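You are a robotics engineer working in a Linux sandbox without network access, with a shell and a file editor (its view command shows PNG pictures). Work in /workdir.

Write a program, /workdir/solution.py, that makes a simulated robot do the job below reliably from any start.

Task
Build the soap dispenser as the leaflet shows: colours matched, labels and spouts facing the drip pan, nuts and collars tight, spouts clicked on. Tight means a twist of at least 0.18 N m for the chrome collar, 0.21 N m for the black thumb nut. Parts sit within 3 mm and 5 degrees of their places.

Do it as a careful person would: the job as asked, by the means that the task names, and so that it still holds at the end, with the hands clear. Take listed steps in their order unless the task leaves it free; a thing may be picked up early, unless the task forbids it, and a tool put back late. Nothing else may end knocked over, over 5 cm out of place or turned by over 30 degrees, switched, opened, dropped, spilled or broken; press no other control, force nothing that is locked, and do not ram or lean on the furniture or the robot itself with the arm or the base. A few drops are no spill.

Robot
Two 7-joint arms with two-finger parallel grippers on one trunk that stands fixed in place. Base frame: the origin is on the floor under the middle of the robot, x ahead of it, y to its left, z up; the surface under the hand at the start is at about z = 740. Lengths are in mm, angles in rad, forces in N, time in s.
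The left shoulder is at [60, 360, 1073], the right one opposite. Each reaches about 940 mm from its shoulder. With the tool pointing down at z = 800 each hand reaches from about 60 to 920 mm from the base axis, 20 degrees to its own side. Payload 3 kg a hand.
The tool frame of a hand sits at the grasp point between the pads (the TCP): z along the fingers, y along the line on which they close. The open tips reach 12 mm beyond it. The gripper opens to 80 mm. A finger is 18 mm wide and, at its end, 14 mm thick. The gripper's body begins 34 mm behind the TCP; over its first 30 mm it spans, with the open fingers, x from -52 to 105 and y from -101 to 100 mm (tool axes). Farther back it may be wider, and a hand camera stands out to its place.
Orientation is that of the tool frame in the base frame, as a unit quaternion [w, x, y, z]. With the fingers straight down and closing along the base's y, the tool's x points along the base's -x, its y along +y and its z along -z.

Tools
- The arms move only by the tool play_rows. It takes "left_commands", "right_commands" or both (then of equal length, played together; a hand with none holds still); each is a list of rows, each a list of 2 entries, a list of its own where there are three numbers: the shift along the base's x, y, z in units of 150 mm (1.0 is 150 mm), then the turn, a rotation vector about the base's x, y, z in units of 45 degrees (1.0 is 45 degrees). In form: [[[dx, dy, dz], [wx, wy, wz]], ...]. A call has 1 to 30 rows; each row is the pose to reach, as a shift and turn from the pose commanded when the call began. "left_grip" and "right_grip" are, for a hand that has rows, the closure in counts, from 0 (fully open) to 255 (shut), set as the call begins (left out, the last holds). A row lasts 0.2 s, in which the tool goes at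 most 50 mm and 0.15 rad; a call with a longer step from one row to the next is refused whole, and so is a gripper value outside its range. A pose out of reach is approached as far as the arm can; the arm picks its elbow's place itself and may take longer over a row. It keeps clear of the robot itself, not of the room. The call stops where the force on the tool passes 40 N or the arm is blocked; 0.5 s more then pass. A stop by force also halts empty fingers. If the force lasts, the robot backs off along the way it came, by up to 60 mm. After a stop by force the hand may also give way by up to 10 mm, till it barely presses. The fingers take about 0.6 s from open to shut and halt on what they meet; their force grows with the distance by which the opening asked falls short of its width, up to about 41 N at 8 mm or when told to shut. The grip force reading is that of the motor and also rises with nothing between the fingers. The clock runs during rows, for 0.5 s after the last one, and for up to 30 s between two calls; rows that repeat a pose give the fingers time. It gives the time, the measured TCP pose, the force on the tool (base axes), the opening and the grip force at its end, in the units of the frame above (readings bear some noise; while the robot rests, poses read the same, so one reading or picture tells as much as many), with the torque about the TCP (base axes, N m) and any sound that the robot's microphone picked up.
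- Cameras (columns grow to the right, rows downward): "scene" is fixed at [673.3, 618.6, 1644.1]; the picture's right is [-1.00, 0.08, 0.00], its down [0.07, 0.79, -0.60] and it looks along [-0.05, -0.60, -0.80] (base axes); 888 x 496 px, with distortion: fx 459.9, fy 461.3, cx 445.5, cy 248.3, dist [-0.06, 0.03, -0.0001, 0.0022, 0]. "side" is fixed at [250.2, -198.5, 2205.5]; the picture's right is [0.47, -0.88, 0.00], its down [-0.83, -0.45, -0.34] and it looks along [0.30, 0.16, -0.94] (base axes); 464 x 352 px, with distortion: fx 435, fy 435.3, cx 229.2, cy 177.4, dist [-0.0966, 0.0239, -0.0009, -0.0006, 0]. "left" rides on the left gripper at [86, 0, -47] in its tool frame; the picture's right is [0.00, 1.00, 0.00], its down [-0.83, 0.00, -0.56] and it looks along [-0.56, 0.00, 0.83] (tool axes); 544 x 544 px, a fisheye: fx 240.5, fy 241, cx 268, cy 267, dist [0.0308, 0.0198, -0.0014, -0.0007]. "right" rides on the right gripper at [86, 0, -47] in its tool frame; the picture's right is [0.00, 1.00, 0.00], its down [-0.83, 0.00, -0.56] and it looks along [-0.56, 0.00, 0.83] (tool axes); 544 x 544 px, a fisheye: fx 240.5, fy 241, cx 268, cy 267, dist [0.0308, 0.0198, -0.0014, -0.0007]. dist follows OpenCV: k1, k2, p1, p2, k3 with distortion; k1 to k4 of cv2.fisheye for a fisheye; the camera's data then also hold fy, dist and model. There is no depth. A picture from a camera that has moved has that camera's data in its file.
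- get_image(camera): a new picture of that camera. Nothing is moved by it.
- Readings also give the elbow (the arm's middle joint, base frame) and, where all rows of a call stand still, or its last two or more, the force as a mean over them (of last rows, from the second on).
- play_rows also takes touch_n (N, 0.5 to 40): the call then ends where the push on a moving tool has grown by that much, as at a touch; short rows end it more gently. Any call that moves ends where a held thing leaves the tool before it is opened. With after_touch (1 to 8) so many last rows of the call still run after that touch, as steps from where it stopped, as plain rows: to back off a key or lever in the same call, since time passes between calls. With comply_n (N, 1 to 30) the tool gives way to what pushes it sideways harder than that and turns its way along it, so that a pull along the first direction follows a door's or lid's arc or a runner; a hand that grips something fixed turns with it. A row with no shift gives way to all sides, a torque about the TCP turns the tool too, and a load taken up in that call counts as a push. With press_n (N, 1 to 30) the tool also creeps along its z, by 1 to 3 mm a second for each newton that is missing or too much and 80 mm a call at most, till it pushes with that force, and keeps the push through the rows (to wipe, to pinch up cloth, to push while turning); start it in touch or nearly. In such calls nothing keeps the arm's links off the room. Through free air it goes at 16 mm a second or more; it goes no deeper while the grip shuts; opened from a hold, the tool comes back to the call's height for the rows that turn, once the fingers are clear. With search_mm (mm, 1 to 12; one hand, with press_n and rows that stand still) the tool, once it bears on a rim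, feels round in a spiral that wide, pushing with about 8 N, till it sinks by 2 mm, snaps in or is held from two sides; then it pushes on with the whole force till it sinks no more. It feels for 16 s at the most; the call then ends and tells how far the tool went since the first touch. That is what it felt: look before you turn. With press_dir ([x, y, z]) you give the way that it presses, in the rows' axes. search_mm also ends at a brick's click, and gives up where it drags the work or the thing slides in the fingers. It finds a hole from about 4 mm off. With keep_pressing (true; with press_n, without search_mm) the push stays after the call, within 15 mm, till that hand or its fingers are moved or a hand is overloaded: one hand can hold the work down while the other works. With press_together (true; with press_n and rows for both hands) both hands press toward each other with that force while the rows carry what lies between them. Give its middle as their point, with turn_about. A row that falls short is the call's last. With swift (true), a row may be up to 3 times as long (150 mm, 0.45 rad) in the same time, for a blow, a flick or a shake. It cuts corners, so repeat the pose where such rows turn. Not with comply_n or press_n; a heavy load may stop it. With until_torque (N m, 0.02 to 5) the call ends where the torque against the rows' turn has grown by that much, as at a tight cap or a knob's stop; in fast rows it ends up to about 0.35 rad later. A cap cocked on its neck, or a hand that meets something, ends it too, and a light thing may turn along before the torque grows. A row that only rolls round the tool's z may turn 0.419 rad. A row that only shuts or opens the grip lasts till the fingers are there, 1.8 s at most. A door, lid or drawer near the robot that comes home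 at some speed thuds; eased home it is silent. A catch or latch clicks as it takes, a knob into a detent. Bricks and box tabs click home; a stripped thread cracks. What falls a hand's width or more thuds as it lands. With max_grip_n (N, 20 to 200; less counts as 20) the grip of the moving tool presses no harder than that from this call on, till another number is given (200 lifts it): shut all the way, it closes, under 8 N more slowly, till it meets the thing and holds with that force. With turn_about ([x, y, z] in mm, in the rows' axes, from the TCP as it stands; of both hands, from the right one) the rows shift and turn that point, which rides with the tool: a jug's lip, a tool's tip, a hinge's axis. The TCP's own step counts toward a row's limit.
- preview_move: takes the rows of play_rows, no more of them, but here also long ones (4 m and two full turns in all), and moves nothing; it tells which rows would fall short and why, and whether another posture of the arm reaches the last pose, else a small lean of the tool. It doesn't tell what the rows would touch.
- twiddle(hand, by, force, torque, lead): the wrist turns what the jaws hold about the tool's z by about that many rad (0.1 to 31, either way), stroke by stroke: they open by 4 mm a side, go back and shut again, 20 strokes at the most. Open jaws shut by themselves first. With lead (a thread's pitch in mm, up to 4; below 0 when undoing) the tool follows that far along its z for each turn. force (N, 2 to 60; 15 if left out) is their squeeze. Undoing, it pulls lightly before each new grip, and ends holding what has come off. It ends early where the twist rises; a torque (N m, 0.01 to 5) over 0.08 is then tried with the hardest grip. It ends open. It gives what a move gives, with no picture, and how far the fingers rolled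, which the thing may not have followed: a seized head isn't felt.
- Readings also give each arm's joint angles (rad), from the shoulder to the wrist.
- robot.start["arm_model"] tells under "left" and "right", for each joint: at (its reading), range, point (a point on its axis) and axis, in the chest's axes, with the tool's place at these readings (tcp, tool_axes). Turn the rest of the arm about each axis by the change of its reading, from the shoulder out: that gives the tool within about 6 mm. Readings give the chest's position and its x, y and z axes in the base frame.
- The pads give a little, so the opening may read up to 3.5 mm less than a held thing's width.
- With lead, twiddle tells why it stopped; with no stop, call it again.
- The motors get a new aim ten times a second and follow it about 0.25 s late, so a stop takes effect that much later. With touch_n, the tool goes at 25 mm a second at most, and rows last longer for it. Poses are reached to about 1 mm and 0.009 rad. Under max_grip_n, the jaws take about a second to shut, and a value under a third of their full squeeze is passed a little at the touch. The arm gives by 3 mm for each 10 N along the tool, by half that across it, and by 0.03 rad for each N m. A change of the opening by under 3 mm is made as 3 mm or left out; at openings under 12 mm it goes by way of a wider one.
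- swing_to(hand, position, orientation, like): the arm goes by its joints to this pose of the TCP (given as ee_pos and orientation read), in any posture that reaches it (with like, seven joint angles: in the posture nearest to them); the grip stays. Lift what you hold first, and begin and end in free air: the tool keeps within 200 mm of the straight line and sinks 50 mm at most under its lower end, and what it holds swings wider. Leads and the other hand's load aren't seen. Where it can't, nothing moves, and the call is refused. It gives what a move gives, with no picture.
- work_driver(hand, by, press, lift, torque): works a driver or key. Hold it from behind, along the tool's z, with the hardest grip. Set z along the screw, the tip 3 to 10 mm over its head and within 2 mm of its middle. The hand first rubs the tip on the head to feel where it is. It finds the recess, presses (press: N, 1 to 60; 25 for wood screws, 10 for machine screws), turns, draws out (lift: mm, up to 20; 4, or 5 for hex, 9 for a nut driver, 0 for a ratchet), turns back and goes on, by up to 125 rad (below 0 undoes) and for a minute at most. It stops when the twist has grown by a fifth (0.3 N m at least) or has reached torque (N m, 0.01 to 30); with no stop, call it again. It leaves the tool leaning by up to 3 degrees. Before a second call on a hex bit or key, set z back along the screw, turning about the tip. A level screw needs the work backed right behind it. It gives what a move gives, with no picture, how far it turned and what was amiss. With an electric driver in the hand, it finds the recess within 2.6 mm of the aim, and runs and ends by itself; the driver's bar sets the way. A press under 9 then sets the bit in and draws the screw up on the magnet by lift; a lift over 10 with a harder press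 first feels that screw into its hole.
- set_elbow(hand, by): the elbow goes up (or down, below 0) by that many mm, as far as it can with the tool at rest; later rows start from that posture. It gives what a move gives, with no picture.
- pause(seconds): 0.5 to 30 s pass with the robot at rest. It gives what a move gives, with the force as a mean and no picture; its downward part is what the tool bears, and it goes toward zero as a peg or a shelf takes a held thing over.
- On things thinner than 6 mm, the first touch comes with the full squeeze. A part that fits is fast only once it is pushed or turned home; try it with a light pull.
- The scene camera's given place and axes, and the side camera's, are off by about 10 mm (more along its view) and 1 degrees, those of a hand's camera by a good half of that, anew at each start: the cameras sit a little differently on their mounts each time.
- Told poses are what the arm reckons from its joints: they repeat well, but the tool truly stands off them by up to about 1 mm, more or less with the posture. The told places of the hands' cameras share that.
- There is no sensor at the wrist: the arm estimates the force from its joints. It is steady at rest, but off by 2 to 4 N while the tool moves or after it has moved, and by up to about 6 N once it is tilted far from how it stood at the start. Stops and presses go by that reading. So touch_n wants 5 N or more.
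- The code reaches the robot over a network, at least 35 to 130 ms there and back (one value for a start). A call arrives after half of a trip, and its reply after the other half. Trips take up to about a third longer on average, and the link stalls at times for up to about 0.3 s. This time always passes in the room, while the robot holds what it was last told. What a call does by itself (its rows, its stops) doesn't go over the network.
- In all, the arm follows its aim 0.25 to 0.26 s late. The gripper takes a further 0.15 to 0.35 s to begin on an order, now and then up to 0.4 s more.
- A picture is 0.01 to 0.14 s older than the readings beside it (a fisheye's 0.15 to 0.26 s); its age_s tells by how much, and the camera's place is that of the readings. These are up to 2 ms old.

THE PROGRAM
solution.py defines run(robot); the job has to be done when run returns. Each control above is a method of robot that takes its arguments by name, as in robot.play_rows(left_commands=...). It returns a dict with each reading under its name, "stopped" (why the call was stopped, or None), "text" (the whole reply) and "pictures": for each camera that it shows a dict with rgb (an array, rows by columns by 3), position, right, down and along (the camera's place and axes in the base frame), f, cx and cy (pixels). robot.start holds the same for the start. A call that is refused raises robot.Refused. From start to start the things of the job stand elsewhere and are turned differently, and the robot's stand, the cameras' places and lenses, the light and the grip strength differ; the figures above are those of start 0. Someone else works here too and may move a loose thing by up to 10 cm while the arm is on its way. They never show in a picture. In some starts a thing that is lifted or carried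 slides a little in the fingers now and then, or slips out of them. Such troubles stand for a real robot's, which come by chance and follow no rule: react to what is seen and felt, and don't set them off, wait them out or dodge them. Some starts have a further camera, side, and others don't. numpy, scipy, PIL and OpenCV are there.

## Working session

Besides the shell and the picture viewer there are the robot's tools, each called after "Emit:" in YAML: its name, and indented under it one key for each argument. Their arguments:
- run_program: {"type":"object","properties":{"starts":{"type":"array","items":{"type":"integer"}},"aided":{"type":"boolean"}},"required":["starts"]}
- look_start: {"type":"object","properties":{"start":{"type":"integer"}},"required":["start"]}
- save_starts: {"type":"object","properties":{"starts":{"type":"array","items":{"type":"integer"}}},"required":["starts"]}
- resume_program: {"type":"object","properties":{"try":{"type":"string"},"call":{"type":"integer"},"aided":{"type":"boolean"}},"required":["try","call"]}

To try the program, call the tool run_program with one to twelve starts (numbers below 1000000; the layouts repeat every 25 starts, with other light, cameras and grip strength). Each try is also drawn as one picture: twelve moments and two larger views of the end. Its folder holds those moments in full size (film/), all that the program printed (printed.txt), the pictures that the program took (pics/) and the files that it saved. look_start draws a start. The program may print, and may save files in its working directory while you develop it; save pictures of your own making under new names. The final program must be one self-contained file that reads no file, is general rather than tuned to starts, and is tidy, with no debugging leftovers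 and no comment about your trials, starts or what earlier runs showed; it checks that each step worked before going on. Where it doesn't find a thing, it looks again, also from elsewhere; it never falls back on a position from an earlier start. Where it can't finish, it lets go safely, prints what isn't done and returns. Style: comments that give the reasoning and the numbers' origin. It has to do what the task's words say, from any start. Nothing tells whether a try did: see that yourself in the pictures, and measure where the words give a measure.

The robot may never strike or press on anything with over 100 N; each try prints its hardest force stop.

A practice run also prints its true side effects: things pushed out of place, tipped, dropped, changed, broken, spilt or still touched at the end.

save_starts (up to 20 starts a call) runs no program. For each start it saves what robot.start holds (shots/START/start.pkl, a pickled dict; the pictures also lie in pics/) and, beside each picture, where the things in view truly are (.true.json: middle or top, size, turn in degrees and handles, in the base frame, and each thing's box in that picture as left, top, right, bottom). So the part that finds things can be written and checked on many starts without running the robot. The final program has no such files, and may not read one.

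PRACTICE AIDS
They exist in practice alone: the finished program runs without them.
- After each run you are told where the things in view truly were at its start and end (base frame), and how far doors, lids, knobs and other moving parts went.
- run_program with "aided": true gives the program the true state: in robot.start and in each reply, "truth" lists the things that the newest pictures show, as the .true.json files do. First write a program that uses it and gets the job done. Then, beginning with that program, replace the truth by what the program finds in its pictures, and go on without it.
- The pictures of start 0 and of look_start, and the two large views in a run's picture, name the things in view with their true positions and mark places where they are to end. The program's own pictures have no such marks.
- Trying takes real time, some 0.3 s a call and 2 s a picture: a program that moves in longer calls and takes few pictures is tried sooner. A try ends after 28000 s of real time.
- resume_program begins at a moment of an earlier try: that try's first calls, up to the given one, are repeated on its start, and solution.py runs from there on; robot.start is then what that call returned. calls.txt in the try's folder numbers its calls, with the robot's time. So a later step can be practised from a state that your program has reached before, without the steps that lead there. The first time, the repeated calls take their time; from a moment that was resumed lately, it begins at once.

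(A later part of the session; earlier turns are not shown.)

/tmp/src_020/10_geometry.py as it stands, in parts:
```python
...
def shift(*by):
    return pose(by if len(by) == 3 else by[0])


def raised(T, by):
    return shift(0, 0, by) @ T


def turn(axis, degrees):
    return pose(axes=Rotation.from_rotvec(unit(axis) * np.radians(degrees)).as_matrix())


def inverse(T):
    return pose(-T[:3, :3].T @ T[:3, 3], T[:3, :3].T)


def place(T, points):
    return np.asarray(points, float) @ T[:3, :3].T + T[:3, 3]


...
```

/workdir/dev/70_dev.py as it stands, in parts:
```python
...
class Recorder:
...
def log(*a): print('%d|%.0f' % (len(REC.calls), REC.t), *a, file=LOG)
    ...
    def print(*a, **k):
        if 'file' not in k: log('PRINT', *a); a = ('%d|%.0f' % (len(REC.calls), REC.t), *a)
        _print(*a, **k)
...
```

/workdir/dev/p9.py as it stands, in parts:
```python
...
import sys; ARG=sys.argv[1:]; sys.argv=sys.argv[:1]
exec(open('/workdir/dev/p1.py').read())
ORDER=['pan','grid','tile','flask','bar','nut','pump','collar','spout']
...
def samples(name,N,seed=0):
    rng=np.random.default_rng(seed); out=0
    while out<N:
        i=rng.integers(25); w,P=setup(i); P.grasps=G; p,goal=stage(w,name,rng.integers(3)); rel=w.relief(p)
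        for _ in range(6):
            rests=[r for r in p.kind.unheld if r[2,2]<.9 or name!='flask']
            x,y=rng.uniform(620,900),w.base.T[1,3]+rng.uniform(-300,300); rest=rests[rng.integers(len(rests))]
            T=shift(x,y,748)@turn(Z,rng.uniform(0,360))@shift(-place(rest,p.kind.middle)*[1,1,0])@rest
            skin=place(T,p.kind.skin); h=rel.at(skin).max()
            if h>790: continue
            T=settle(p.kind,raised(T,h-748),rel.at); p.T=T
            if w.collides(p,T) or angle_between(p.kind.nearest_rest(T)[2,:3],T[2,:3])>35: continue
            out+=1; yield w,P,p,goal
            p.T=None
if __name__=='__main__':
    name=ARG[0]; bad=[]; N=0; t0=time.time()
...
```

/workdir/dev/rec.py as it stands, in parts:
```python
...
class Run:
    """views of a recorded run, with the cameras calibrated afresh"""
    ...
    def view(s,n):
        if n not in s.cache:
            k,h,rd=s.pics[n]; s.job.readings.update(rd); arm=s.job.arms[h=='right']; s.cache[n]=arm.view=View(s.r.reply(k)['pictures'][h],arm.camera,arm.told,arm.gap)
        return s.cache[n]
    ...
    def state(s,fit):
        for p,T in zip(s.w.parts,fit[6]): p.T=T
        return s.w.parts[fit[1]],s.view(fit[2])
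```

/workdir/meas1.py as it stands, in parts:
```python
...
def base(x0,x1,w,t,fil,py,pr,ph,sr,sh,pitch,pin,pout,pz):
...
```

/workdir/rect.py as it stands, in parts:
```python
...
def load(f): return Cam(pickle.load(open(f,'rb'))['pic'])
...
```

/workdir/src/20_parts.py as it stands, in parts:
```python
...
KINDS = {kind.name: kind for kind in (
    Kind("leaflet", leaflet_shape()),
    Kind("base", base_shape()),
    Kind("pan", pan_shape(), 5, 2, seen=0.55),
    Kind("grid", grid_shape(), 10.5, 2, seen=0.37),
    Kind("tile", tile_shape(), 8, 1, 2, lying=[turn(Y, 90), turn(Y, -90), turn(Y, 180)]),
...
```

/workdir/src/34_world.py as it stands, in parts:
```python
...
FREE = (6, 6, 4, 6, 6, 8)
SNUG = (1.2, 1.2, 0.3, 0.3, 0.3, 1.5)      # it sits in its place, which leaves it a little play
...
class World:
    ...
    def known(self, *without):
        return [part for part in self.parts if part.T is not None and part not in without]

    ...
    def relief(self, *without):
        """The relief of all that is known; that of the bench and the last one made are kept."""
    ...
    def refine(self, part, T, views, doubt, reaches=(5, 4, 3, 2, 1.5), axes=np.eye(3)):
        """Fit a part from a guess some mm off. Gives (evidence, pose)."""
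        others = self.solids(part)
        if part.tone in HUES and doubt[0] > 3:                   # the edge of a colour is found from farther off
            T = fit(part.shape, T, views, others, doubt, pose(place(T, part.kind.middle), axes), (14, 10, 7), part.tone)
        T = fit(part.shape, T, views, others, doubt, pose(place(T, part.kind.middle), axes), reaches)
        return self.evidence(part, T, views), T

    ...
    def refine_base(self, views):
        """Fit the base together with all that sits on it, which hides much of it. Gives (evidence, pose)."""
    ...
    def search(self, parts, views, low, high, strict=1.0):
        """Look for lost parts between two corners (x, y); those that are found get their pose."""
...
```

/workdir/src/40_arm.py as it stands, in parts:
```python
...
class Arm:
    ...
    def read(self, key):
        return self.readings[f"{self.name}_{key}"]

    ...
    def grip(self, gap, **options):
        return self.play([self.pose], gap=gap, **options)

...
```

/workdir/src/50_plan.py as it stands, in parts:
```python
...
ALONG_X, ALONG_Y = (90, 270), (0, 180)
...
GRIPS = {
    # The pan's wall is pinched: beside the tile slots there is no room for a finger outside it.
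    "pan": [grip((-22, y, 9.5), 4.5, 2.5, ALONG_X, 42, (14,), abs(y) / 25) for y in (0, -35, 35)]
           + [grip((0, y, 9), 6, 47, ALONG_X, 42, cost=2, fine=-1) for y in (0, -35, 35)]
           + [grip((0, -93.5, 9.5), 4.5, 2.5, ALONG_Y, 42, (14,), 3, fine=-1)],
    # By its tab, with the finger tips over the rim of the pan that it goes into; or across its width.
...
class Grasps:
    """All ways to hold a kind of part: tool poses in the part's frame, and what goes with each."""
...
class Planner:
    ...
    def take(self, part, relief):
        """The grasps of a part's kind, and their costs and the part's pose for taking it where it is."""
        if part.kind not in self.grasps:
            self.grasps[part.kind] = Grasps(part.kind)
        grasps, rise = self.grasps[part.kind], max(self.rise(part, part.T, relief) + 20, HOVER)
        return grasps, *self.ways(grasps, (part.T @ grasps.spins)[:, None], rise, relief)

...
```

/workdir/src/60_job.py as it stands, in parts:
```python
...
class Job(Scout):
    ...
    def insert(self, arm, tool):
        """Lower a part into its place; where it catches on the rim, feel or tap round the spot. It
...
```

```bash
cd /workdir && cat > dev/p10.py <<'E'
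import sys; A0=sys.argv[1:]; sys.argv=sys.argv[:1]
exec(open('/workdir/dev/p9.py').read().split("if __name__")[0].replace("exec(open('/workdir/dev/p1.py').read())","exec(open('/workdir/dev/p1.py').read().split('if __name__')[0])"))
kind=KINDS['flask']; base=list(GRIPS['flask'])
S=[(w,P,p,p.T) for w,P,p,goal in samples('flask',200) if np.isinf(P.take(p,w.relief(p))[1].min())]
print(len(S))
C=dict(cost=3,fine=-1)
opts={'neck126':[grip((0,0,102),9,24,range(0,360,15),126,(12,),**C)],
 'head15':[grip((0,0,z),9,48,[a+b for a in range(0,360,90) for b in(-15,15)],147,(22,),**C) for z in (75,45,15)],
 'roll15':[grip((0,0,z),9,48,range(0,360,90),147,(22,),rolls=(-15,15),**C) for z in (75,45,15)],
 'both':[grip((0,0,z),9,48,[a+b for a in range(0,360,90) for b in(-15,0,15)],147,(26,),rolls=(-15,0,15),**C) for z in (75,45,15)],
 'plain':[grip((0,0,z),9,48,range(0,360,90),147,(10,),aside=(-10,0,10),**C) for z in (80,45,12)],
 'lying':[grip((0,y,z),6,48,ALONG_X,63,(12,),rest=1,**C) for z in (78,45,12) for y in (14,)],
 'lyingroll':[grip((0,14,z),6,48,[a+b for a in (0,90,180,270) for b in(-15,0,15)],63,(24,),rest=1,rolls=(-15,0,15),**C) for z in (78,45,12)],
 'lyingroll2':[grip((0,14,z),6,48,[a+b for a in (90,270) for b in(-20,0,20)],63,(30,),rest=1,rolls=(-25,0,25),**C) for z in (72,45,18)],
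 'necktop':[grip((0,0,102),4,24,range(0,360,15),63,(12,),rest=1,rolls=(-30,-15,0,15,30),**C)],
 }
for n,g in opts.items():
    GRIPS['flask']=g; t=time.time(); gg=Grasps(kind)
    if 'lying' in n or n=='necktop': gg.spins=kind.likes
    ok=''
    for w,P,p,T in S:
        p.T=T; P.grasps={kind:gg}; ok+='+' if np.isfinite(P.take(p,w.relief(p))[1].min()) else '.'
    print('%-10s %5d %s %d %.0fs'%(n,len(gg.T),ok,ok.count('+'),time.time()-t),flush=True)
E
python dev/p10.py
```

```text
41
neck126      648 ....................+.......+........+..+ 4 2sTraceback (most recent call last):
  File "/workdir/dev/p10.py", line 18, in <module>
    GRIPS['flask']=g; t=time.time(); gg=Grasps(kind)
                                        ~~~~~~^^^^^^
  File "/workdir/src/50_plan.py", line 85, in __init__
    self.T, self.width, self.opening, self.cost, self.fine = map(np.array, zip(*rows))
    ^^^^^^^^^^^^^^^^^^^^^^^^^^^^^^^^^^^^^^^^^^^^^^^^^^^^^^
ValueError: not enough values to unpack (expected 5, got 0)
```

```bash
cd /workdir && cp -r src /tmp/src_021 && python - <<'E'
import sys; sys.path.insert(0,'dev'); from sub import sub
sub(50,"inward=9, aside=(0,), rolls=(0,)):","inward=9, aside=(0,), rolls=(0,), yaws=(0,)):")
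sub(50,"or close askew (rolls).","or close askew (rolls, yaws).")
sub(50,"""                    rows += [(at_point @ turn(X, roll) @ shift(-to_point) @ R, g.width, g.width + spare,
                              g.cost + (spare != g.spare[0]) + abs(aside) / 4 + abs(roll) / 5, abs(lean) <= g.fine)
                             for spare in g.spare for roll in g.rolls]""","""                    rows += [(at_point @ turn(Z, yaw) @ turn(X, roll) @ shift(-to_point) @ R, g.width, g.width + spare,
                              g.cost + (spare != g.spare[0]) + abs(aside) / 4 + np.hypot(roll, yaw) / 5, abs(lean) <= g.fine)
                             for spare, roll, yaw in itertools.product(g.spare, g.rolls, g.yaws)]""")
E
python - <<'E'
s=open('/workdir/dev/p10.py').read()
a=s.index("opts={"); b=s.index("for n,g in opts")
s=s[:a]+"""opts={'neck126':[grip((0,0,102),9,24,range(0,360,15),147,(12,),**C)],
 'yaw15':[grip((0,0,z),9,48,range(0,360,90),147,(22,),yaws=(-15,15),**C) for z in (75,45,15)],
 'roll15':[grip((0,0,z),9,48,range(0,360,90),147,(22,),rolls=(-15,15),**C) for z in (75,45,15)],
 'plain':[grip((0,0,z),9,48,range(0,360,90),147,(10,),aside=(-10,0,10),**C) for z in (80,45,12)],
 'lying':[grip((0,14,z),6,48,ALONG_Y+ALONG_X,63,(12,),rest=1,**C) for z in (78,45,12)],
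 'lyingroll':[grip((0,14,z),6,48,(0,90,180,270),63,(24,),rest=1,rolls=(-15,0,15),yaws=(-15,0,15),**C) for z in (78,45,12)],
 'lyingroll2':[grip((0,14,z),6,48,(0,90,180,270),63,(30,),rest=1,rolls=(-22,0,22),yaws=(-22,0,22),**C) for z in (72,45,18)],
 'lyingroll3':[grip((0,14,z),6,48,(0,90,180,270),63,(30,),rest=1,rolls=(-30,-15,0,15,30),yaws=(-30,-15,0,15,30),**C) for z in (72,45,18)],
 'necktop':[grip((0,0,102),4,24,(0,90,180,270),63,(16,),rest=1,rolls=(-30,-15,0,15,30),yaws=(-30,-15,0,15,30),**C)],
 }
"""+s[b:]
open('/workdir/dev/p10.py','w').write(s)
E
python dev/p10.py
```

```text
41
neck126      648 ....................+.......+........+..+ 4 2s
yaw15        448 .....+............+++.+.....+++...+.++... 11 1s
roll15       448 .....++..........++++.......+.+.+.+++..+. 13 1s
plain        682 .....++...........+.+.......+.+.+.++..+.. 10 3s
lying         88 .....++..........++++...+.+++++.+.++..++. 17 0s
lyingroll    792 ...+.+++...++.+++++++.+++.+++++++.+++++++ 30 1s
lyingroll2   801 +..+++++.+.++.+++++++.+++++++++++++++++++ 35 1s
lyingroll3  2225 ++.+++++.+.++++++++++.+++++++++++++++++++ 37 3s
necktop      350 ...+.....+.+...++.+.+....+.++........+.++ 13 1s
```

```bash
cd /workdir && sed -i 's/rng.uniform(620,900)/rng.uniform(620,880)/' dev/p9.py && (for k in pan tile pump collar; do python dev/p9.py $k 150 | tail -2; done > /tmp/a1 & for k in grid bar spout; do python dev/p9.py $k 150 | tail -2; done > /tmp/a2; wait; cat /tmp/a1 /tmp/a2 | sed 's/ y0[-0-9]*//g')
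```

```text
pan 234 grasps; no take 8 of 155 30s
815,-2,786 h-0 t23 | 847,-18,775 h28 t14 | 853,36,773 h10 t24 | 857,-15,771 h3 t18 | 858,149,771 h10 t15 | 864,1,770 h-6 t21 | 873,239,755 h-29 t0 | 879,269,755 h-160 t0
tile 392 grasps; no take 65 of 151 19s
642,118,750 h63 t90 | 643,-44,750 h-107 t90 | 643,125,750 h-72 t90 | 651,4,750 h114 t90 | 658,283,754 h-65 t98 | 666,218,750 h108 t90 | 667,-67,756 h21 t69 | 667,51,756 h-13 t66 | 668,228,750 h112 t90 | 669,-49,763 h-137 t91 | 672,45,766 h-142 t94 | 704,57,775 h122 t88 | 713,-165,757 h154 t84 | 719,-104,772 h102 t67 | 724,-124,762 h130 t90 | 727,-115,769 h54 t71 | 727,25,781 h-34 t105 | 729,-68,776 h-140 t93 | 729,69,783 h-109 t98 | 731,-276,750 h70 t90 | 732,74,784 h133 t107 | 745,-159,757 h107 t67 | 746,125,762 h-40 t90 | 747,-46,780 h135 t100 | 750,18,781 h148 t104 | 752,174,750 h-147 t90 | 756,14,788 h-8 t110 | 758,-113,775 h170 t109 | 761,67,785 h-45 t107 | 766,-10,784 h-37 t102 | 768,-295,754 h-83 t109 | 770,-182,750 h-4 t90 | 770,-214,758 h156 t116 | 785,-2,781 h59 t90 | 788,68,774 h-180 t90 | 795,155,759 h43 t103 | 796,94,783 h31 t90 | 797,-80,776 h30 t80 | 800,-67,779 h80 t86 | 801,-218,750 h-102 t90 | 806,-200,750 h148 t90 | 809,-247,750 h-46 t90 | 811,127,762 h156 t90 | 811,177,750 h-148 t90 | 817,69,779 h115 t79 | 832,50,774 h-89 t90 | 834,-51,750 h-176 t90 | 834,20,773 h108 t68 | 836,172,750 h-94 t90 | 838,167,750 h140 t90 | 839,-46,750 h173 t90 | 847,-110,758 h-177 t114 | 850,174,750 h-160 t90 | 851,-164,750 h-150 t90 | 855,-96,761 h85 t113 | 857,194,750 h-116 t90 | 857,64,750 h-97 t90 | 860,-140,750 h159 t90 | 861,-36,750 h-16 t90 | 865,-82,757 h46 t102 | 867,-24,750 h93 t90 | 871,37,750 h93 t90 | 873,2,750 h149 t90 | 875,111,760 h-128 t71 | 878,254,750 h-125 t90
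pump 39 grasps; no take 40 of 153 28s
623,-11,755 h-24 t82 | 625,47,755 h-21 t82 | 628,100,755 h-11 t81 | 649,75,756 h59 t84 | 659,147,761 h151 t91 | 663,184,756 h-82 t84 | 684,131,771 h78 t106 | 684,45,779 h52 t82 | 687,-209,756 h-18 t84 | 689,133,771 h97 t109 | 698,95,781 h-13 t78 | 700,46,778 h-42 t79 | 708,-210,756 h72 t84 | 714,7,792 h63 t106 | 731,205,756 h-61 t84 | 739,-140,769 h-64 t106 | 739,-142,770 h-31 t104 | 759,-187,766 h-65 t86 | 769,-224,759 h-113 t89 | 773,-221,759 h-60 t88 | 773,-230,756 h151 t84 | 806,-200,756 h53 t84 | 813,211,756 h-40 t84 | 819,249,756 h-44 t84 | 825,100,777 h-101 t72 | 838,155,756 h159 t84 | 839,-46,756 h-97 t84 | 847,-16,756 h-121 t84 | 849,-165,757 h133 t83 | 857,37,756 h118 t84 | 858,-21,765 h-139 t75 | 859,150,757 h-141 t83 | 861,-16,756 h-127 t84 | 865,-83,764 h-51 t77 | 869,-0,756 h63 t84 | 872,239,756 h-104 t84 | 872,3,755 h-178 t81 | 875,-89,770 h-29 t102 | 876,45,761 h-88 t91 | 876,46,761 h-96 t91
collar 30 grasps; no take 35 of 155 29s
718,125,769 h-167 t0 | 743,-170,757 h77 t0 | 744,-145,768 h-120 t0 | 747,-46,794 h135 t33 | 763,-185,757 h86 t0 | 785,173,756 h90 t0 | 806,-200,757 h78 t0 | 809,-247,756 h-149 t0 | 815,-202,757 h128 t0 | 815,-248,757 h81 t0 | 822,31,783 h45 t33 | 825,-107,765 h-4 t24 | 828,101,763 h-0 t23 | 829,62,763 h-1 t23 | 832,-170,757 h88 t0 | 834,-12,756 h100 t0 | 834,-61,757 h88 t0 | 835,19,756 h-27 t0 | 839,-46,757 h155 t0 | 844,25,756 h133 t0 | 847,-17,756 h-146 t0 | 849,6,756 h103 t0 | 851,-164,757 h87 t0 | 857,37,756 h74 t0 | 858,-14,757 h154 t0 | 861,-16,756 h88 t0 | 861,149,756 h71 t0 | 865,-180,756 h-159 t0 | 865,-84,763 h93 t24 | 868,-0,756 h83 t0 | 870,181,756 h119 t0 | 873,2,757 h155 t0 | 875,43,756 h87 t0 | 875,45,757 h-160 t0 | 879,-92,768 h83 t24
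grid 664 grasps; no take 16 of 151 35s
773,-226,766 h-114 t5 | 803,-198,760 h-37 t6 | 816,-2,789 h-0 t23 | 829,62,785 h-0 t18 | 829,99,781 h16 t24 | 837,-45,765 h-0 t15 | 848,-19,779 h24 t15 | 853,36,777 h0 t19 | 856,151,776 h32 t12 | 857,-15,775 h1 t18 | 867,-0,763 h-1 t7 | 870,180,765 h83 t4 | 873,239,758 h-29 t0 | 875,43,766 h-88 t5 | 875,45,766 h-90 t5 | 879,269,758 h-160 t0
bar 120 grasps; no take 8 of 150 43s
697,-42,774 h-148 t6 | 697,6,775 h165 t7 | 775,-210,756 h-50 t18 | 832,-151,759 h-43 t18 | 838,-45,761 h-12 t20 | 865,-89,760 h135 t11 | 875,43,762 h81 t0 | 875,45,763 h-160 t0
spout 2658 grasps; no take 42 of 151 31s
655,8,758 h-76 t171 | 704,57,782 h32 t96 | 705,42,781 h-25 t90 | 712,13,790 h-80 t156 | 714,-167,758 h-26 t171 | 718,-100,777 h11 t90 | 723,-18,789 h154 t173 | 733,22,788 h-124 t94 | 740,138,767 h114 t90 | 745,188,756 h146 t90 | 750,-190,756 h17 t90 | 752,174,756 h123 t90 | 753,198,758 h-125 t171 | 771,-182,756 h-94 t90 | 772,-215,761 h66 t90 | 797,202,756 h-21 t90 | 800,-221,756 h65 t14 | 828,-98,756 h-104 t14 | 833,53,758 h105 t171 | 835,19,756 h23 t90 | 836,14,756 h168 t90 | 836,172,756 h176 t90 | 838,167,756 h50 t90 | 841,-111,761 h4 t22 | 843,73,760 h-112 t0 | 851,-164,756 h120 t90 | 855,-100,765 h-3 t90 | 857,64,760 h-97 t0 | 858,-121,762 h-57 t112 | 858,151,756 h-171 t90 | 858,166,758 h71 t171 | 858,195,758 h64 t171 | 860,-140,756 h69 t90 | 862,-156,756 h7 t90 | 864,-37,756 h151 t14 | 866,-86,763 h-43 t73 | 867,-24,756 h3 t90 | 870,111,763 h144 t85 | 871,37,756 h3 t90 | 873,2,756 h59 t90 | 874,-48,756 h60 t90 | 879,-191,758 h-13 t171
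```

```bash
cd /workdir && python - <<'E'
import glob,pickle,re,numpy as np
for f in sorted(glob.glob('runs/0[12]*/rec.pkl')):
    try: r=pickle.load(open(f,'rb'))['calls']
    except Exception: continue
    for k,(n,kw,q) in enumerate(r):
        if isinstance(q,dict) and 'left the tool' in (q.get('stopped') or ''):
            h='left' if 'left_commands' in kw else 'right'
            j=max(i for i in range(k) if r[i][1].get('max_grip_n')==200) if any(r[i][1].get('max_grip_n')==200 for i in range(k)) else None
            if j is None: continue
            print(f[5:-8],k,'calls after grip',k-j,'dt %.1f'%(q['t']-r[j][2]['t']),'gap',r[j][2][h+'_finger_gap'],'F',r[j][2][h+'_finger_force'],'from',r[j][2][h+'_ee_pos'],'to',q[h+'_ee_pos'],q['stopped'][8:20],len(kw[h+'_commands']),q.get('heard'))
E
python - <<'E'
import glob,pickle
n=0
for f in sorted(glob.glob('/workdir/runs/0[12]*/rec.pkl')):
    try: r=pickle.load(open(f,'rb'))['calls']
    except Exception: continue
    k=sum(c[1].get('max_grip_n')==200 for c in r); n+=k
    print(f[14:-8],k,end='; ')
print(n)
E
```

```text
020_start20 192 calls after grip 2 dt 1.7 gap 68.2 F 32.3 from [704.5, -183.9, 772.7] to [699.4, -183.6, 788.4] in row 2 (ri 10 None
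020_start5 292 calls after grip 2 dt 2.9 gap 68.3 F 34.0 from [632.9, 49.2, 772.7] to [626.7, 32.5, 791.0] in row 7 (le 9 None
020_start5 404 calls after grip 5 dt 6.1 gap 68.5 F 33.3 from [714.3, 283.7, 764.4] to [632.8, 32.6, 788.6] in row 1 (le 6 None
021_start11 852 calls after grip 2 dt 2.2 gap 23.0 F 43.4 from [632.1, 62.4, 767.6] to [633.6, 61.5, 893.1] in row 5 (ri 21 None
021_start14 154 calls after grip 2 dt 3.9 gap 47.5 F 24.9 from [637.0, -108.2, 830.6] to [635.1, 51.1, 856.0] in row 13 (r 13 None
021_start15 332 calls after grip 2 dt 2.2 gap 41.4 F 28.9 from [627.2, -335.7, 760.4] to [657.1, -291.5, 846.1] in row 4 (ri 11 None
021_start21 136 calls after grip 2 dt 2.6 gap 22.8 F 37.2 from [885.2, 197.3, 854.4] to [783.2, 14.6, 989.8] in row 7 (le 14 None
016_start0 0; 016_start1 0; 016_start2 0; 016_start3 0; 016_start4 0; 016_start5 0; 017_start0 0; 017_start1 0; 017_start2 0; 017_start3 0; 017_start4 0; 017_start5 0; 017_start6 0; 017_start7 0; 018_start0 0; 018_start10 0; 018_start13 0; 018_start2 0; 018_start3 0; 018_start4 0; 018_start5 0; 018_start7 0; 019_start10 0; 019_start11 0; 019_start12 0; 019_start13 0; 019_start14 0; 019_start15 0; 019_start16 0; 019_start17 0; 019_start18 0; 019_start19 28; 019_start8 0; 019_start9 0; 020_start1 15; 020_start10 0; 020_start13 0; 020_start16 5; 020_start17 12; 020_start19 26; 020_start2 6; 020_start20 19; 020_start3 15; 020_start4 8; 020_start5 19; 020_start6 12; 021_start0 13; 021_start11 29; 021_start12 9; 021_start14 27; 021_start15 27; 021_start18 9; 021_start21 7; 021_start22 24; 021_start24 24; 021_start7 15; 021_start8 25; 021_start9 11; 385
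```

```bash
cd /workdir && for r in 0 7 22; do echo "== $r"; grep -E "TWIST|TIGHTEN| roll " runs/021_start$r/log.txt | awk '/TIGHTEN/{printf "\n%s: ",$3} / roll /{ if ($0 ~ /torque/) printf "!%s(%s) ",$4,$11; } /TWIST/{printf "%s/%s; ",$3,$4}' | cut -c1-1200; echo; done
```

```text
== 0

nut: 247/0.05; 247/0.00; 248/0.00; 247/-0.00; 247/0.11; 247/-0.03; 248/0.05; 247/0.04; !12(Mz0.00) 232/0.28; 12/0.10; !12(Mz0.01) 13/0.30; 12/0.07; 211/0.15; !12(Mz0.09) 37/0.14; !10(Mz0.13) 25/0.06; !9(Mz0.03) 65/0.28; 11/0.40; 
nut: 248/-0.17; 248/-0.22; 247/0.06; 247/0.12; 248/0.05; 247/0.23; 12/-0.01; 236/0.00; 247/-0.01; !12(Mz0.14) 215/0.31; 12/0.05; 235/0.09; !12(Mz0.06) 14/0.15; 233/0.15; !12(Mz0.41) 18/0.30; 12/0.06; !11(Mz-0.10) 23/0.04; !10(Mz0.02) 28/0.20; 12/0.04; !8(Mz0.04) 16/0.30; 12/-0.01; !6(Mz0.00) 15/0.12; !5(Mz0.08) 34/0.28; 12/0.04; 64/0.32; 
nut: 
nut: 
nut: 
nut: 
nut: 
nut: 

== 7

nut: 247/0.08; 247/-0.01; 248/0.09; 247/-0.01; !12(Mz0.05) 31/-0.05; 216/-0.24; 247/0.03; 248/0.09; 247/0.07; 247/0.30; 12/0.28; 
nut: 247/-0.12; 247/0.01; 247/0.01; 247/0.00; 248/-0.22; 248/-0.23; 247/0.00; 247/-0.00; !12(Mz-0.20) 237/0.26; 12/0.01; !12(Mz0.05) 54/0.26; 12/0.01; !8(Mz0.06) 18/0.16; !7(Mz0.01) 35/0.01; !6(Mz0.12) 31/0.02; 85/0.17; 12/0.04; !12(Mz-0.12) 57/0.04; !9(Mz0.10) 60/0.23; 12/0.01; 105/0.08; 247/0.05; 
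nut: 
nut: 
nut: 
nut: 
nut: 
nut: 
nut: 

== 22

nut: 247/-0.17; 248/-0.05; 248/-0.25; 248/-0.24; 247/-0.00; 248/-0.15; 248/0.01; 247/0.00; !12(Mz-0.11) 219/0.48; 12/0.34; 
nut: 
nut: 
nut: 
nut: 
nut: 
nut: 
nut: 247/0.11; 247/-0.12; 247/-0.00; 247/0.05; 247/0.01; 247/0.00; 247/-0.01; 247/0.03; !12(Mz0.01) 220/0.27; 12/0.34; 
collar: 247/0.01; 247/0.03; 247/0.31; 11/0.59; 
collar: 246/0.11; 247/-0.01; 246/0.57; 12/0.50; 
collar: 247/0.00; 248/-0.25; 247/0.31; 11/0.33; 
```

```bash
cd /workdir && cat dev/fake.py; cat dev/b2.py | head -40
```

```text
# kinematic stand-in: checks row limits, code paths and clearances; no vision
import sys,os; os.chdir('/workdir')
exec(open('/workdir/dev/env.py').read().replace('[1-5]*','[1-6]*'))
class Fake:
    class Refused(Exception): pass
    def __init__(s,i):
        s.start=pickle.load(open(f'shots/{i}/start.pkl','rb')); s.rd={k:v for k,v in s.start.items() if k.startswith(('left','right'))}; s.t=0; s.n=0; s.worst=(1e3,); s.turned=0; s.rng=np.random.default_rng(i)
    def play_rows(s,**k):
        h='left' if 'left_commands' in k else 'right'; arm=s.job.arms[h=='right']; A=arm.told; prev=A; rows=k[h+'_commands']; assert len(rows)<=30; s.n+=1; s.t+=.6+.2*len(rows); stopped=None; heard=''
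        fr=sys._getframe(2); names=[]
        frames=[]
        while fr: names.append(fr.f_code.co_name); frames.append(fr); fr=fr.f_back
        gap=s.rd[h+'_finger_gap']
        if h+'_grip' in k: gap=80*(1-k[h+'_grip']/255); gap=arm.width-.5 if gap<1 else gap; s.t+=.5*(len(rows)==1)
        w=s.job.world; sol=w.solids() if w.mat.T is not None and 'travel' in names else None
        for d,r in rows:
            T=pose(A[:3,3]+150*np.array(d),screw(np.r_[0,0,0,np.array(r)*np.pi/4])[:3,:3]@A[:3,:3]); mm,dg=apart(prev,T)
            if mm>50 or dg>(24 if 'tighten' in names and 'travel' not in names else 8.59): print('STEP',mm,dg,names[:4])
            l,g,_=arm.posture(T)
            if (l<1 or g<10) and w.mat.T is not None: print('REACH %.1f %.1f'%(l,g),T[:3,3].round(),names[:4]); break
            if sol is not None:
                P=place(T,hand_solids(gap).skin(12))
                if arm.part: P=np.r_[P,place(T@arm.hold,arm.part.kind.skin[::7])]
                s.worst=min(s.worst,(float(round(sol.distance(P).min(),1)),s.n,names[2:4]))
            prev=T
        if 'touch_n' in k and 'lower' in names and ('set_down' in names or 'insert' in names) and fr_enough(sys._getframe(2))>5: T=raised(T,7); stopped='touch'
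        if 'snap' in names: heard='snap'
        if names[1]=='rake' and 'touch_n' in k:
            p=[f.f_locals['part'] for f in frames if f.f_code.co_name=='rake'][0]; a,b=(place(S@arm.hold,(0,0,-90))[:2] for S in (A,T)); c=p.T[:2,3]+s.rng.normal(0,1.5,2)
            for u in np.linspace(0,1,80):
                q=a+(b-a)*u; d=c-q
                if np.linalg.norm(d)<14.25: c=q+unit(.6*unit(d)+.4*unit(d+.0*(b-a)))*14.25
            p.T=about(np.r_[c,0],turn(Z,s.rng.normal(0,15)))@shift(*(c-p.T[:2,3]),0)@p.T; s.ev.append('rake*(%.0f,%.0f)'%(c[0],c[1]-w.base.T[1,3]))
        j=list(s.rd[h+'_joint angles']); 
        if 'tighten' in names and k.get(h+'_grip',255)<250 and 'travel' not in names:
            p=[f.f_locals['part'] for f in frames if f.f_code.co_name=='tighten'][0]; th=THREADS[p.kind.name]
            if p.turned>360*th.sink/th.pitch-200: j[6]-=arm.side*.012
        q=Rotation.from_matrix(T[:3,:3]).as_quat(); s.rd.update({h+'_ee_pos':list(T[:3,3]),h+'_orientation':[q[3],*q[:3]],h+'_finger_gap':gap,h+'_joint angles':j,h+'_finger_force':20 if gap<79 else 0})
        return dict(s.rd,stopped=stopped,heard=heard)
def fr_enough(f): return f.f_locals.get('enough',0)
src=open('dev/p1.py').read(); exec(src[src.index('def desc'):src.index('def sim')])
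def go(i):
    r=Fake(i); j=Job(r); r.job=j; w=j.world; c=pickle.load(open('dev/cal.pkl','rb'))[i]; rng=np.random.default_rng(i); t0=time.time(); ev=r.ev=[]
    def begin():
        w.mat.T=c['mat']
        for p,T in zip(w.parts,pickle.load(open(f'dev/w{i}.pkl','rb'))): p.T=T
        for f in w.flasks: f.T=f.T@turn(Z,90*rng.integers(4))
        for p in w.parts: p.faces=None
    def look(arm,T=None,gap=None):
        if T is not None: j.park(j.arms[arm is j.arms[0]]); j.travel(arm,T,gap,rest=2)
        r.t+=.3
    globals()['log']=lambda *a:None; j.look_round=lambda *a,**k:[]; j.begin=begin; j.look=look; w.refine=lambda p,T,*a:(1,T); w.evidence=lambda *a:1; j.inspect=lambda p,v=None:setattr(p,'inspected',True); w.refine_base=lambda v:(1,w.base.T); w.label_shares=lambda *a:np.array([[0,1.]]*4); j.confirm=j.review=lambda *a:None
    w.refine_swivelled=lambda p,T,*a,**k:(1,T@turn(Z,4*(p in w.spouts and sys._getframe(2).f_code.co_name=='fit_in' and sys._getframe(1).f_code.co_name=='verify')))
    pk=j.pick
    def pick(p,m): ev.append(p.kind.name[:3]+m.arm.name[0].upper()*1+'' +('' if m.final else '*')); pk(p,m)
    j.pick=pick
    def find(p):
        if p.T is None: p.T=p.last; globals()['G']=j.planner.grasps; print(i,p.name,why(w,j.planner,p,p.seat),[(q.name,q.middle.round()) for q in w.loose(p) if q.solids.distance(p.middle[None])[0]<200]); raise KeyError
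    j.find=find
    if os.environ.get('V'):
        pl=j.planner.plan
        def plan(p,goal,aside=False,away=()):
            m=pl(p,goal,aside,away); print('plan',p.name,p.middle.round(),aside,m and (m.arm.name,desc(m.start@m.grasp),desc(m.to@m.grasp),m.final,m.to[:3,3].round(),round(m.cost,1))); return m
        j.planner.plan=plan
    try: j.build()
    except KeyError: pass
    except Trouble as e: print('STOP',e)
    print(i,'t %.0f calls %d cpu %.0f'%(r.t,r.n,time.time()-t0),r.worst,' '.join(e for e in ev if '*' in e),flush=True)
if __name__=='__main__':
    for a in sys.argv[1:]: go(int(a))
import sys,re,collections
res=collections.defaultdict(list)
for run in sys.argv[1:]:
    kind=None; cur=None
    for l in open(f'runs/{run}/log.txt'):
        m=re.search(r'PLAN (\w+) .*(left|right) lean (\d+)>(\d+)',l)
        if m: kind=re.sub('^[gop](tile|flask|spout)',r'\1',m[1]); hand=m[2][0]+m[4]
        if 'base check_host' in l: cur=[]; n=l.split('|')[0]
        elif cur is not None:
            m=re.match(r'\S+ +[lr] (\w+) \d+ (\S+) d (\S+) a\S+ F \S+ Mz\S+ j\S+ q\S+ g\S+ (.*)',l)
            if 'LET_GO' in l or (m and m[1]=='grip'):
                res[kind].append('%s%s:'%(run.split('start')[1],hand)+''.join(cur[2:])+('X' if 'LET_GO' in l else '')); cur=None
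            elif m:
                d=[float(x) for x in m[3].split(',')]
                cur.append('F(%.0f,%.0f,%.1f)'%tuple(d) if m[1]=='feel' else '/' if m[1]=='insert' else 'S' if m[1]=='snap' else '%.1f%s'%(d[2]-7,'!' if 'snap' in m[4] else ' '))
for k,v in res.items(): print(k,' | '.join(x.strip()[:70] for x in v),'\n')
```

```bash
cd /workdir && for r in 020_start4 020_start6 020_start19 021_start14 021_start15 021_start9; do echo "== $r"; grep -E "TWIST|TIGHTEN| roll " runs/$r/log.txt | awk '/TIGHTEN/{printf "\n%s: ",$3} / roll /{ if ($0 ~ /torque/) printf "!"; m=$11; g=$14 } /TWIST/{printf "%s/%s(%s); ",$3,$4,substr(m,3)} END{print g}' | sed 's/\(24[6-8]\/[-0-9.]*([-0-9.]*); \)\{7\}/7x247; /' | grep -v ': $' | cut -c1-700; done
```

```text
== 020_start4

== 020_start6

== 020_start19

== 021_start14

nut: 7x247; 248/0.00(-0.11); !241/0.31(0.27); 12/0.03(-0.18); !23/0.27(0.19); 11/0.24(0.08); 
nut: 7x247; 248/-0.00(-0.03); 247/0.30(0.08); 12/0.29(0.07); 
collar: 247/-0.03(-0.12); 247/0.20(-0.13); 12/-0.00(-0.09); 235/0.53(0.43); 12/0.24(0.21); 
collar: 247/0.01(-0.11); 247/-0.00(-0.07); 247/0.31(0.17); 12/0.27(0.14); 
collar: 247/0.05(-0.08); 248/-0.01(-0.10); 246/0.28(0.17); 12/0.29(0.06); g33.5/25
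== 021_start15

nut: 7x247; 247/0.05(0.10); !228/0.26(0.29); 11/0.10(0.43); !34/0.31(0.54); 12/0.23(0.12); 
nut: 7x247; 247/-0.01(0.00); !222/0.30(0.37); 11/0.28(0.14); 
collar: 247/0.01(-0.09); 247/0.00(-0.11); 247/0.56(0.34); 11/0.26(0.34); 
collar: 247/0.01(-0.06); 247/0.00(-0.07); 247/0.29(0.16); 11/0.54(0.35); 
collar: 246/0.02(-0.05); 247/0.01(-0.07); 246/0.55(0.33); 12/0.35(0.27); g23.0/29
== 021_start9

nut: 247/-0.05(0.04); 247/0.08(0.04); 247/-0.05(-0.07); 247/0.18(-0.07); 13/-0.05(-0.12); 235/0.14(-0.14); 247/0.13(-0.18); 248/0.01(-0.16); 247/0.16(-0.15); 247/0.25(-0.01); 12/0.02(0.09); 236/0.06(0.06); !100/0.10(-0.09); !34/0.19(-0.07); 12/0.04(0.04); !15/-0.05(0.05); 86/0.29(0.12); 12/0.09(0.12); !94/0.09(-0.09); !28/0.14(-0.16); !29/0.08(0.20); 83/0.26(0.11); 
nut: g27.4/20
```

```bash
cd /workdir && python dev/b2.py 021_start{0,7,8,9,11,12,14,15,18,21,22,24} | cut -c1-1500
```

```text
pan 0l0:3.8 2.8 2.2 | 7l0:-0.1 | 8l0:0.0 | 9l0:3.6 2.9 /F(-0,1,-3.9) | 11r0:4.6 4.7 /F(-0,2,-3.3) | 12l0:4.8 4.8 /F(2,0,-5.0) | 14l0:-0.1 | 15l0:6.2 6.1 /F(-1,3,-5.9) | 18l0:4.9 4.6 /F(0,3,-3.5) | 21l0:0.3 | 22r0:1.2 | 24l0:-0.2 

grid 0r0:0.0 | 7r0:1.2 | 8r0:-0.4 | 9r0:-0.1 | 11r0:4.7 0.3 | 12r0:9.8 9.6 /8.5 0.2 | 14r0:0.3 | 15r0:4.7 4.5 | 18r0:X | 18r0:12.7 12.4 /12.2 12.1 /12.1 7.5 7.3 /7.8 7.5 /7.5 7.6 /7.4 7.5 /7. | 18r21:12.4 12.4 /7.4 7.4 /7.3 7.2 /7.6 7.5 /7.3 7.3 /7.6 7.5 /7.3 7.3  | 18r21:8.2 8.2 /8.4 8.4 /8.3 8.3 /8.3 8.3 /8.5 8.5 /8.3 8.3 /8.4 8.4 /8 | 18r0:7.2 7.2 /7.3 7.0 /7.2 7.2 /7.2 7.2 /7.2 7.2 /7.4 7.3 /7.1 7.0 /7. | 18r22:12.0 12.0 /6.9 6.9 /6.7 6.7 /6.9 6.9 /6.8 6.7 /6.7 6.7 /6.7 6.6  | 18r20:6.8 6.8 /6.9 6.9 /7.0 7.0 /6.9 6.9 /7.0 6.9 /6.9 6.9 /6.9 6.8 /6 | 18r43:6.6 6.5 /6.8 6.8 /6.5 6.7 /6.7 6.8 /6.8 6.8 /6.7 6.7 /6.6 6.6 /6 | 21r0:-0.2 | 22r0:4.6 4.9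 | 24r0:-0.1 

tile 0l21:-0.4 | 0l21:0.8 | 0r21:0.1 | 7l21:0.9 | 7l21:-0.4 | 7l21:0.0 | 8l21:0.7 | 8l21:0.1 | 8r21:0.5 | 9l21:0.1 | 9r35:0.2 | 9l21:-0.4 | 11l21:0.0 | 11l21:0.1 | 11r21:7.8 7.9 /F(0,1,-9.2) | 12r21:-0.4 | 12r21:10.2 /F(1,1,-9.3) | 12r21:7.4 -0.3 | 14l21:1.2 | 14l21:0.9 | 14r21:7.3 -0.5 | 15r21:7.7 7.7 /F(-2,1,-9.4) | 15r35:6.5 6.5 /F(-1,2,-7.8) | 15r21:7.9 8.0 /F(-2,2,-9.0) | 21l21:-0.3 | 21l21:-0.5 | 21r21:0.2 | 22l21:7.0 6.8 /F(-1,1,-9.0) | 22l21:-0.7 | 22l21:-0.3 | 24l21:0.8 | 24l21:-0.5 | 24l21:0.0 

flask 0l0:0.7 | 0l14:0.7 | 0r0:0.2 | 7l0:1.2 | 7r0:13.9 12.5 0.6 | 7l21:14.2 13.7 /14.0 1.1 | 8l7:0.2 | 8l14:0.7 | 8l28:1.1 | 9l0:-0.2 | 9l7:0.7 | 9l14:0.2 | 11l7:0.9 | 11l14:0.3 | 11r0:1.9 | 12l7:0.2 | 12l21:1.9 | 14l0:2.0 | 14l14:19.0 19.2 /20.0 /20.3 20.1 /20.0 19.9 /20.3 20.3 /20.1 19.9 /19. | 14l14:0.4 | 14l28:1.5 | 15r0:14.4 14.2 /14.3 14.8 /14.3 14.1 /13.6 13.8 /13.5 0.5 | 15l21:1.1 | 15r0:18.9 18.6 /19.0 18.7 /18.3 18.2 /18.1 17.9 /18.3 18.2 /18.6 18.0  | 15r0:13.7 13.4 /13.4 12.4 0.7 | 22l0:12.5 -0.1 | 22l0:13.2 12.3 -0.2 | 22l7:13.5 13.5 /13.5 13.4 /13.2 13.5 /13.4 13.2 /13.3 13.2 /13.5 0.0 | 24l0:1.7 | 24l7:0.5 | 24l21:19.5 19.3 /19.5 19.5 /19.2 19.2 /14.1 14.3 /14.2 14.0 /14.6 14.5 

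bar 0r0:0.3 | 7r0:1.5 | 8r0:0.2 | 9r7:0.3 | 11r0:2.0 | 14r0:-0.3 | 15r0:19.0 9.2 9.2 /9.5 9.5 /9.1 8.8 /8.7 8.6 /8.3 -0.1 | 22l0:0.8 | 24l7:1.2 

nut 0l14:2.3 2.3 | 0r7:0.3 | 7l0:3.0 3.0 /F(0,0,-0.2) | 7r0:2.5 2.5 /F(0,0,-0.2) | 8l0:2.9 2.9 /F(-0,0,-0.2) | 8r0:2.7 2.7 /F(0,-0,0.1) | 9l0:2.7 2.7 /F(-0,-0,-0.3) | 11l0:2.2 2.1 | 11r14:2.9 2.9 /F(-2,-1,-0.4) | 14l0:3.0 3.0 /F(-0,0,-0.1) | 14r14:-0.5 | 15l0:3.1 3.1 /F(-3,2,0.2) | 15r0:6.0 6.1 /F(-0,2,-5.5) | 22l0:2.6 2.6 /F(0,-0,0.0) | 22r0:1.9 | 24l0:3.0 3.0 /F(0,0,-0.1) | 24r0:2.2 2.2 

pump 8r7:2.2 2.0 | 8r7:0.7 | 8r7:0.3 | 11r7:0.1 | 11r7:0.4 | 11r7:0.3 | 14r7:0.2 | 14r7:0.3 | 14r7:-0.1 | 15r7:0.2 | 15r7:0.2 | 15r7:0.1 | 22r21:0.2 | 22r14:-0.2 | 22r7:0.8 | 24r14:0.3 | 24r7:0.3 | 24r7:0.3 

collar 8r7:0.5 | 8l14:0.3 | 8r0:7.8 -0.3 | 11l7:11.7 /12.4 12.0 /11.4 11.8 /7.3 7.2 /7.3 7.3 /7.2 7.1 /7.3 7.3 /7 | 11l14:0.2 | 11l14:9.0 8.2 /8.1 7.8 /4.4 4.1 | 11r0:8.0 0.0 | 14l7:0.1 | 14l14:8.8 8.6 /8.1 7.0 1.9 | 14r0:0.4 | 15l7:0.3 | 15r0:9.4 3.0 3.1 | 15r14:-0.2 | 22l0:0.1 | 22l0:3.6 0.0 | 22l7:0.3 | 24l0:4.9 3.0 0.1 | 24l7:8.4 0.6 | 24l14:9.2 8.7 /9.0 8.9 /8.5 4.0 5.0 /0.2 

spout 8r7:11.8 11.6 /12.1 12.0 /12.2 12.4 /11.0 11.1 /3.2 3.2 S | 8r0:9.9 10.1 /11.8 /11.1 10.5 /11.7 11.2 /9.9 10.2 /10.0 2.4 2.3 S | 8r0:10.6 10.5 /11.4 11.2 /10.8 10.2 /9.6 9.9 /1.4 S | 11l7:1.8 S | 11r0:10.1 9.7 /10.3 9.9 /9.6 9.6 /9.0 8.9 /1.2 S | 11r0:1.4 S | 14r7:0.5 S | 14r0:9.3 9.3 /10.4 9.8 /10.0 9.5 /9.5 9.2 /10.1 9.1 9.0 /1.7 S | 14r0:0.6 S | 15r0:1.9 S | 15r0:0.7! | 15r0:9.5 8.9 /1.1 S | 22l0:2.5 1.0! | 22r7:2.4 2.4 SS | 22r7:11.4 2.3!2.1 | 24r14:10.0 2.6 2.6 S | 24r7:0.9 S | 24r0:1.5 S 
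```

```bash
cd /workdir && cat > dev/c1.py <<'E'
import sys,re; exec(open('/workdir/dev/rec.py').read())
# free fits of pan and grid on the multi-view sets of a run
for name in sys.argv[1:]:
    R=Run(name); w=R.w; L=open(f'runs/{name}/log.txt').read().split('\n'); sets=[]
    for l in L:
        m=re.search(r'base (measure_hosts|confirm) .* pic (\d+)',l)
        if m: sets.append((int(m[2]),4 if m[1][0]=='m' else 5))
    for last,n in sets[:2]+sets[-1:]:
        fit_=[f for f in R.fits if f[2]<=last][-1]; R.state(fit_); out=''
        if np.linalg.norm(w.pan.T[:2,3]-place(w.base.T,(-70,0,0))[:2])>6: continue
        for p in w.known(): p.placed=np.linalg.norm(place(inverse(w.base.T),p.T[:3,3])[:2]/(80,135),np.inf)<1
        for sub_ in (range(last-n+1,last+1),range(last-2,last+1)):
            V=[R.view(k) for k in sub_]; w.base.T=w.refine_base(V)[1]
            for p,off in((w.pan,(-70,0,0)),(w.grid,(-70,0,3.8))):
                if not p.placed: continue
                seat=w.base.T@shift(off); res=[w.refine(p,raised(seat,h),V,FREE) for h in (0,3)]; e,T=max(res,key=lambda r:r[0])
                dz=(place(T,p.kind.skin)-place(seat,p.kind.skin))[:,2]
                out+=' %s e%.2f(%.2f) dz %.1f..%.1f'%(p.name,e,w.refine(p,seat,V,SNUG)[0],dz.min(),dz.max())
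            out+=' |'
        print(name[4:],last,out,flush=True)
E
(python dev/c1.py 021_start{18,15,22,8} > /tmp/a1 & python dev/c1.py 021_start{11,14,24,21,0} > /tmp/a2; wait; cat /tmp/a1 /tmp/a2)
```

```text
start18 27  pan e0.81(0.77) dz 0.5..6.7 | pan e0.78(0.74) dz 0.2..6.6 |
start18 34  pan e0.79(0.76) dz -0.1..5.6 | pan e0.77(0.70) dz -0.5..8.4 |
start18 76  pan e0.79(0.73) dz 0.3..7.5 | pan e0.77(0.70) dz 0.2..7.4 |
start15 63  pan e0.86(0.83) dz -1.3..1.4 grid e0.72(0.69) dz 2.8..3.9 | pan e0.84(0.83) dz -2.2..0.8 grid e0.69(0.66) dz -0.1..5.1 |
start15 77  pan e0.88(0.88) dz -0.9..1.4 grid e0.70(0.63) dz 1.1..7.3 | pan e0.77(0.76) dz -0.0..1.3 grid e0.65(0.55) dz 0.3..3.3 |
start15 160  pan e0.87(0.87) dz 0.4..1.0 grid e0.66(0.58) dz -0.4..9.0 | pan e0.85(0.89) dz -3.9..1.1 grid e0.66(0.60) dz -1.0..7.2 |
start22 34  pan e0.91(0.89) dz 1.1..3.6 grid e0.61(0.53) dz 1.6..9.3 | pan e0.91(0.88) dz 0.8..3.3 grid e0.58(0.51) dz 0.6..7.2 |
start22 114  pan e0.92(0.91) dz -0.4..1.8 grid e0.69(0.69) dz -0.3..0.1 | pan e0.92(0.91) dz -0.8..2.8 grid e0.68(0.68) dz -0.5..-0.2 |
start22 114  pan e0.92(0.91) dz -0.4..1.8 grid e0.69(0.69) dz -0.3..0.1 | pan e0.92(0.91) dz -0.8..2.8 grid e0.68(0.68) dz -0.5..-0.2 |
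start8 126  pan e0.93(0.93) dz -0.0..2.5 grid e0.70(0.69) dz -0.5..0.6 | pan e0.93(0.92) dz -1.0..3.3 grid e0.67(0.66) dz -0.4..0.1 |
start8 126  pan e0.93(0.93) dz -0.0..2.5 grid e0.70(0.69) dz -0.5..0.6 | pan e0.93(0.92) dz -1.0..3.3 grid e0.67(0.66) dz -0.4..0.1 |
start11 91  pan e0.94(0.94) dz 0.2..2.8 grid e0.70(0.71) dz -0.2..0.7 | pan e0.95(0.94) dz -0.1..3.0 grid e0.69(0.70) dz -0.7..1.4 |
start11 125  pan e0.93(0.93) dz -0.2..2.3 grid e0.58(0.58) dz -0.8..-0.0 | pan e0.93(0.93) dz -0.0..1.9 grid e0.61(0.61) dz -1.1..0.1 |
start11 135  pan e0.92(0.92) dz 0.3..1.9 grid e0.67(0.66) dz 0.0..1.1 | pan e0.92(0.92) dz 0.7..1.7 grid e0.65(0.66) dz 0.5..1.8 |
start14 47  pan e0.89(0.89) dz -0.2..1.6 grid e0.59(0.59) dz -1.0..0.5 | pan e0.85(0.85) dz -0.8..0.4 grid e0.61(0.61) dz -3.2..0.2 |
start14 64  pan e0.91(0.90) dz 0.8..1.2 grid e0.71(0.71) dz 0.2..0.4 | pan e0.93(0.93) dz 0.1..1.3 grid e0.70(0.70) dz -0.3..0.0 |
start14 131  pan e0.92(0.92) dz 0.1..1.7 grid e0.66(0.67) dz -0.3..0.4 | pan e0.93(0.93) dz -0.9..2.1 grid e0.68(0.68) dz -0.8..-0.1 |
start24 54  pan e0.80(0.80) dz 0.6..1.7 grid e0.70(0.69) dz -0.5..3.5 | pan e0.80(0.71) dz 0.2..2.4 grid e0.72(0.72) dz -0.4..0.4 |
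start24 116  pan e0.93(0.93) dz -1.4..3.2 grid e0.68(0.68) dz -1.7..4.5 | pan e0.92(0.93) dz 0.5..3.0 grid e0.68(0.67) dz 0.4..4.1 |
start24 116  pan e0.93(0.93) dz -1.4..3.2 grid e0.68(0.68) dz -1.7..4.5 | pan e0.92(0.93) dz 0.5..3.0 grid e0.68(0.67) dz 0.4..4.1 |
start21 41  pan e0.88(0.88) dz 0.7..1.2 grid e0.73(0.73) dz -0.3..0.4 | pan e0.91(0.91) dz 0.5..1.2 grid e0.73(0.73) dz -0.4..0.3 |
start21 49  pan e0.88(0.88) dz 0.2..1.3 grid e0.73(0.73) dz -0.3..0.1 | pan e0.93(0.93) dz 0.6..2.8 grid e0.73(0.73) dz -0.6..0.3 |
start21 102  pan e0.86(0.87) dz -0.6..1.8 grid e0.74(0.75) dz -0.0..1.3 | pan e0.82(0.83) dz -0.4..0.7 grid e0.73(0.74) dz 0.1..3.6 |
start0 64  pan e0.93(0.93) dz 0.2..1.4 grid e0.54(0.54) dz 0.7..4.6 | pan e0.93(0.82) dz -0.2..1.9 grid e0.58(0.55) dz -0.4..5.7 |
start0 64  pan e0.93(0.93) dz 0.2..1.4 grid e0.54(0.54) dz 0.7..4.6 | pan e0.93(0.82) dz -0.2..1.9 grid e0.58(0.55) dz -0.4..5.7 |
```

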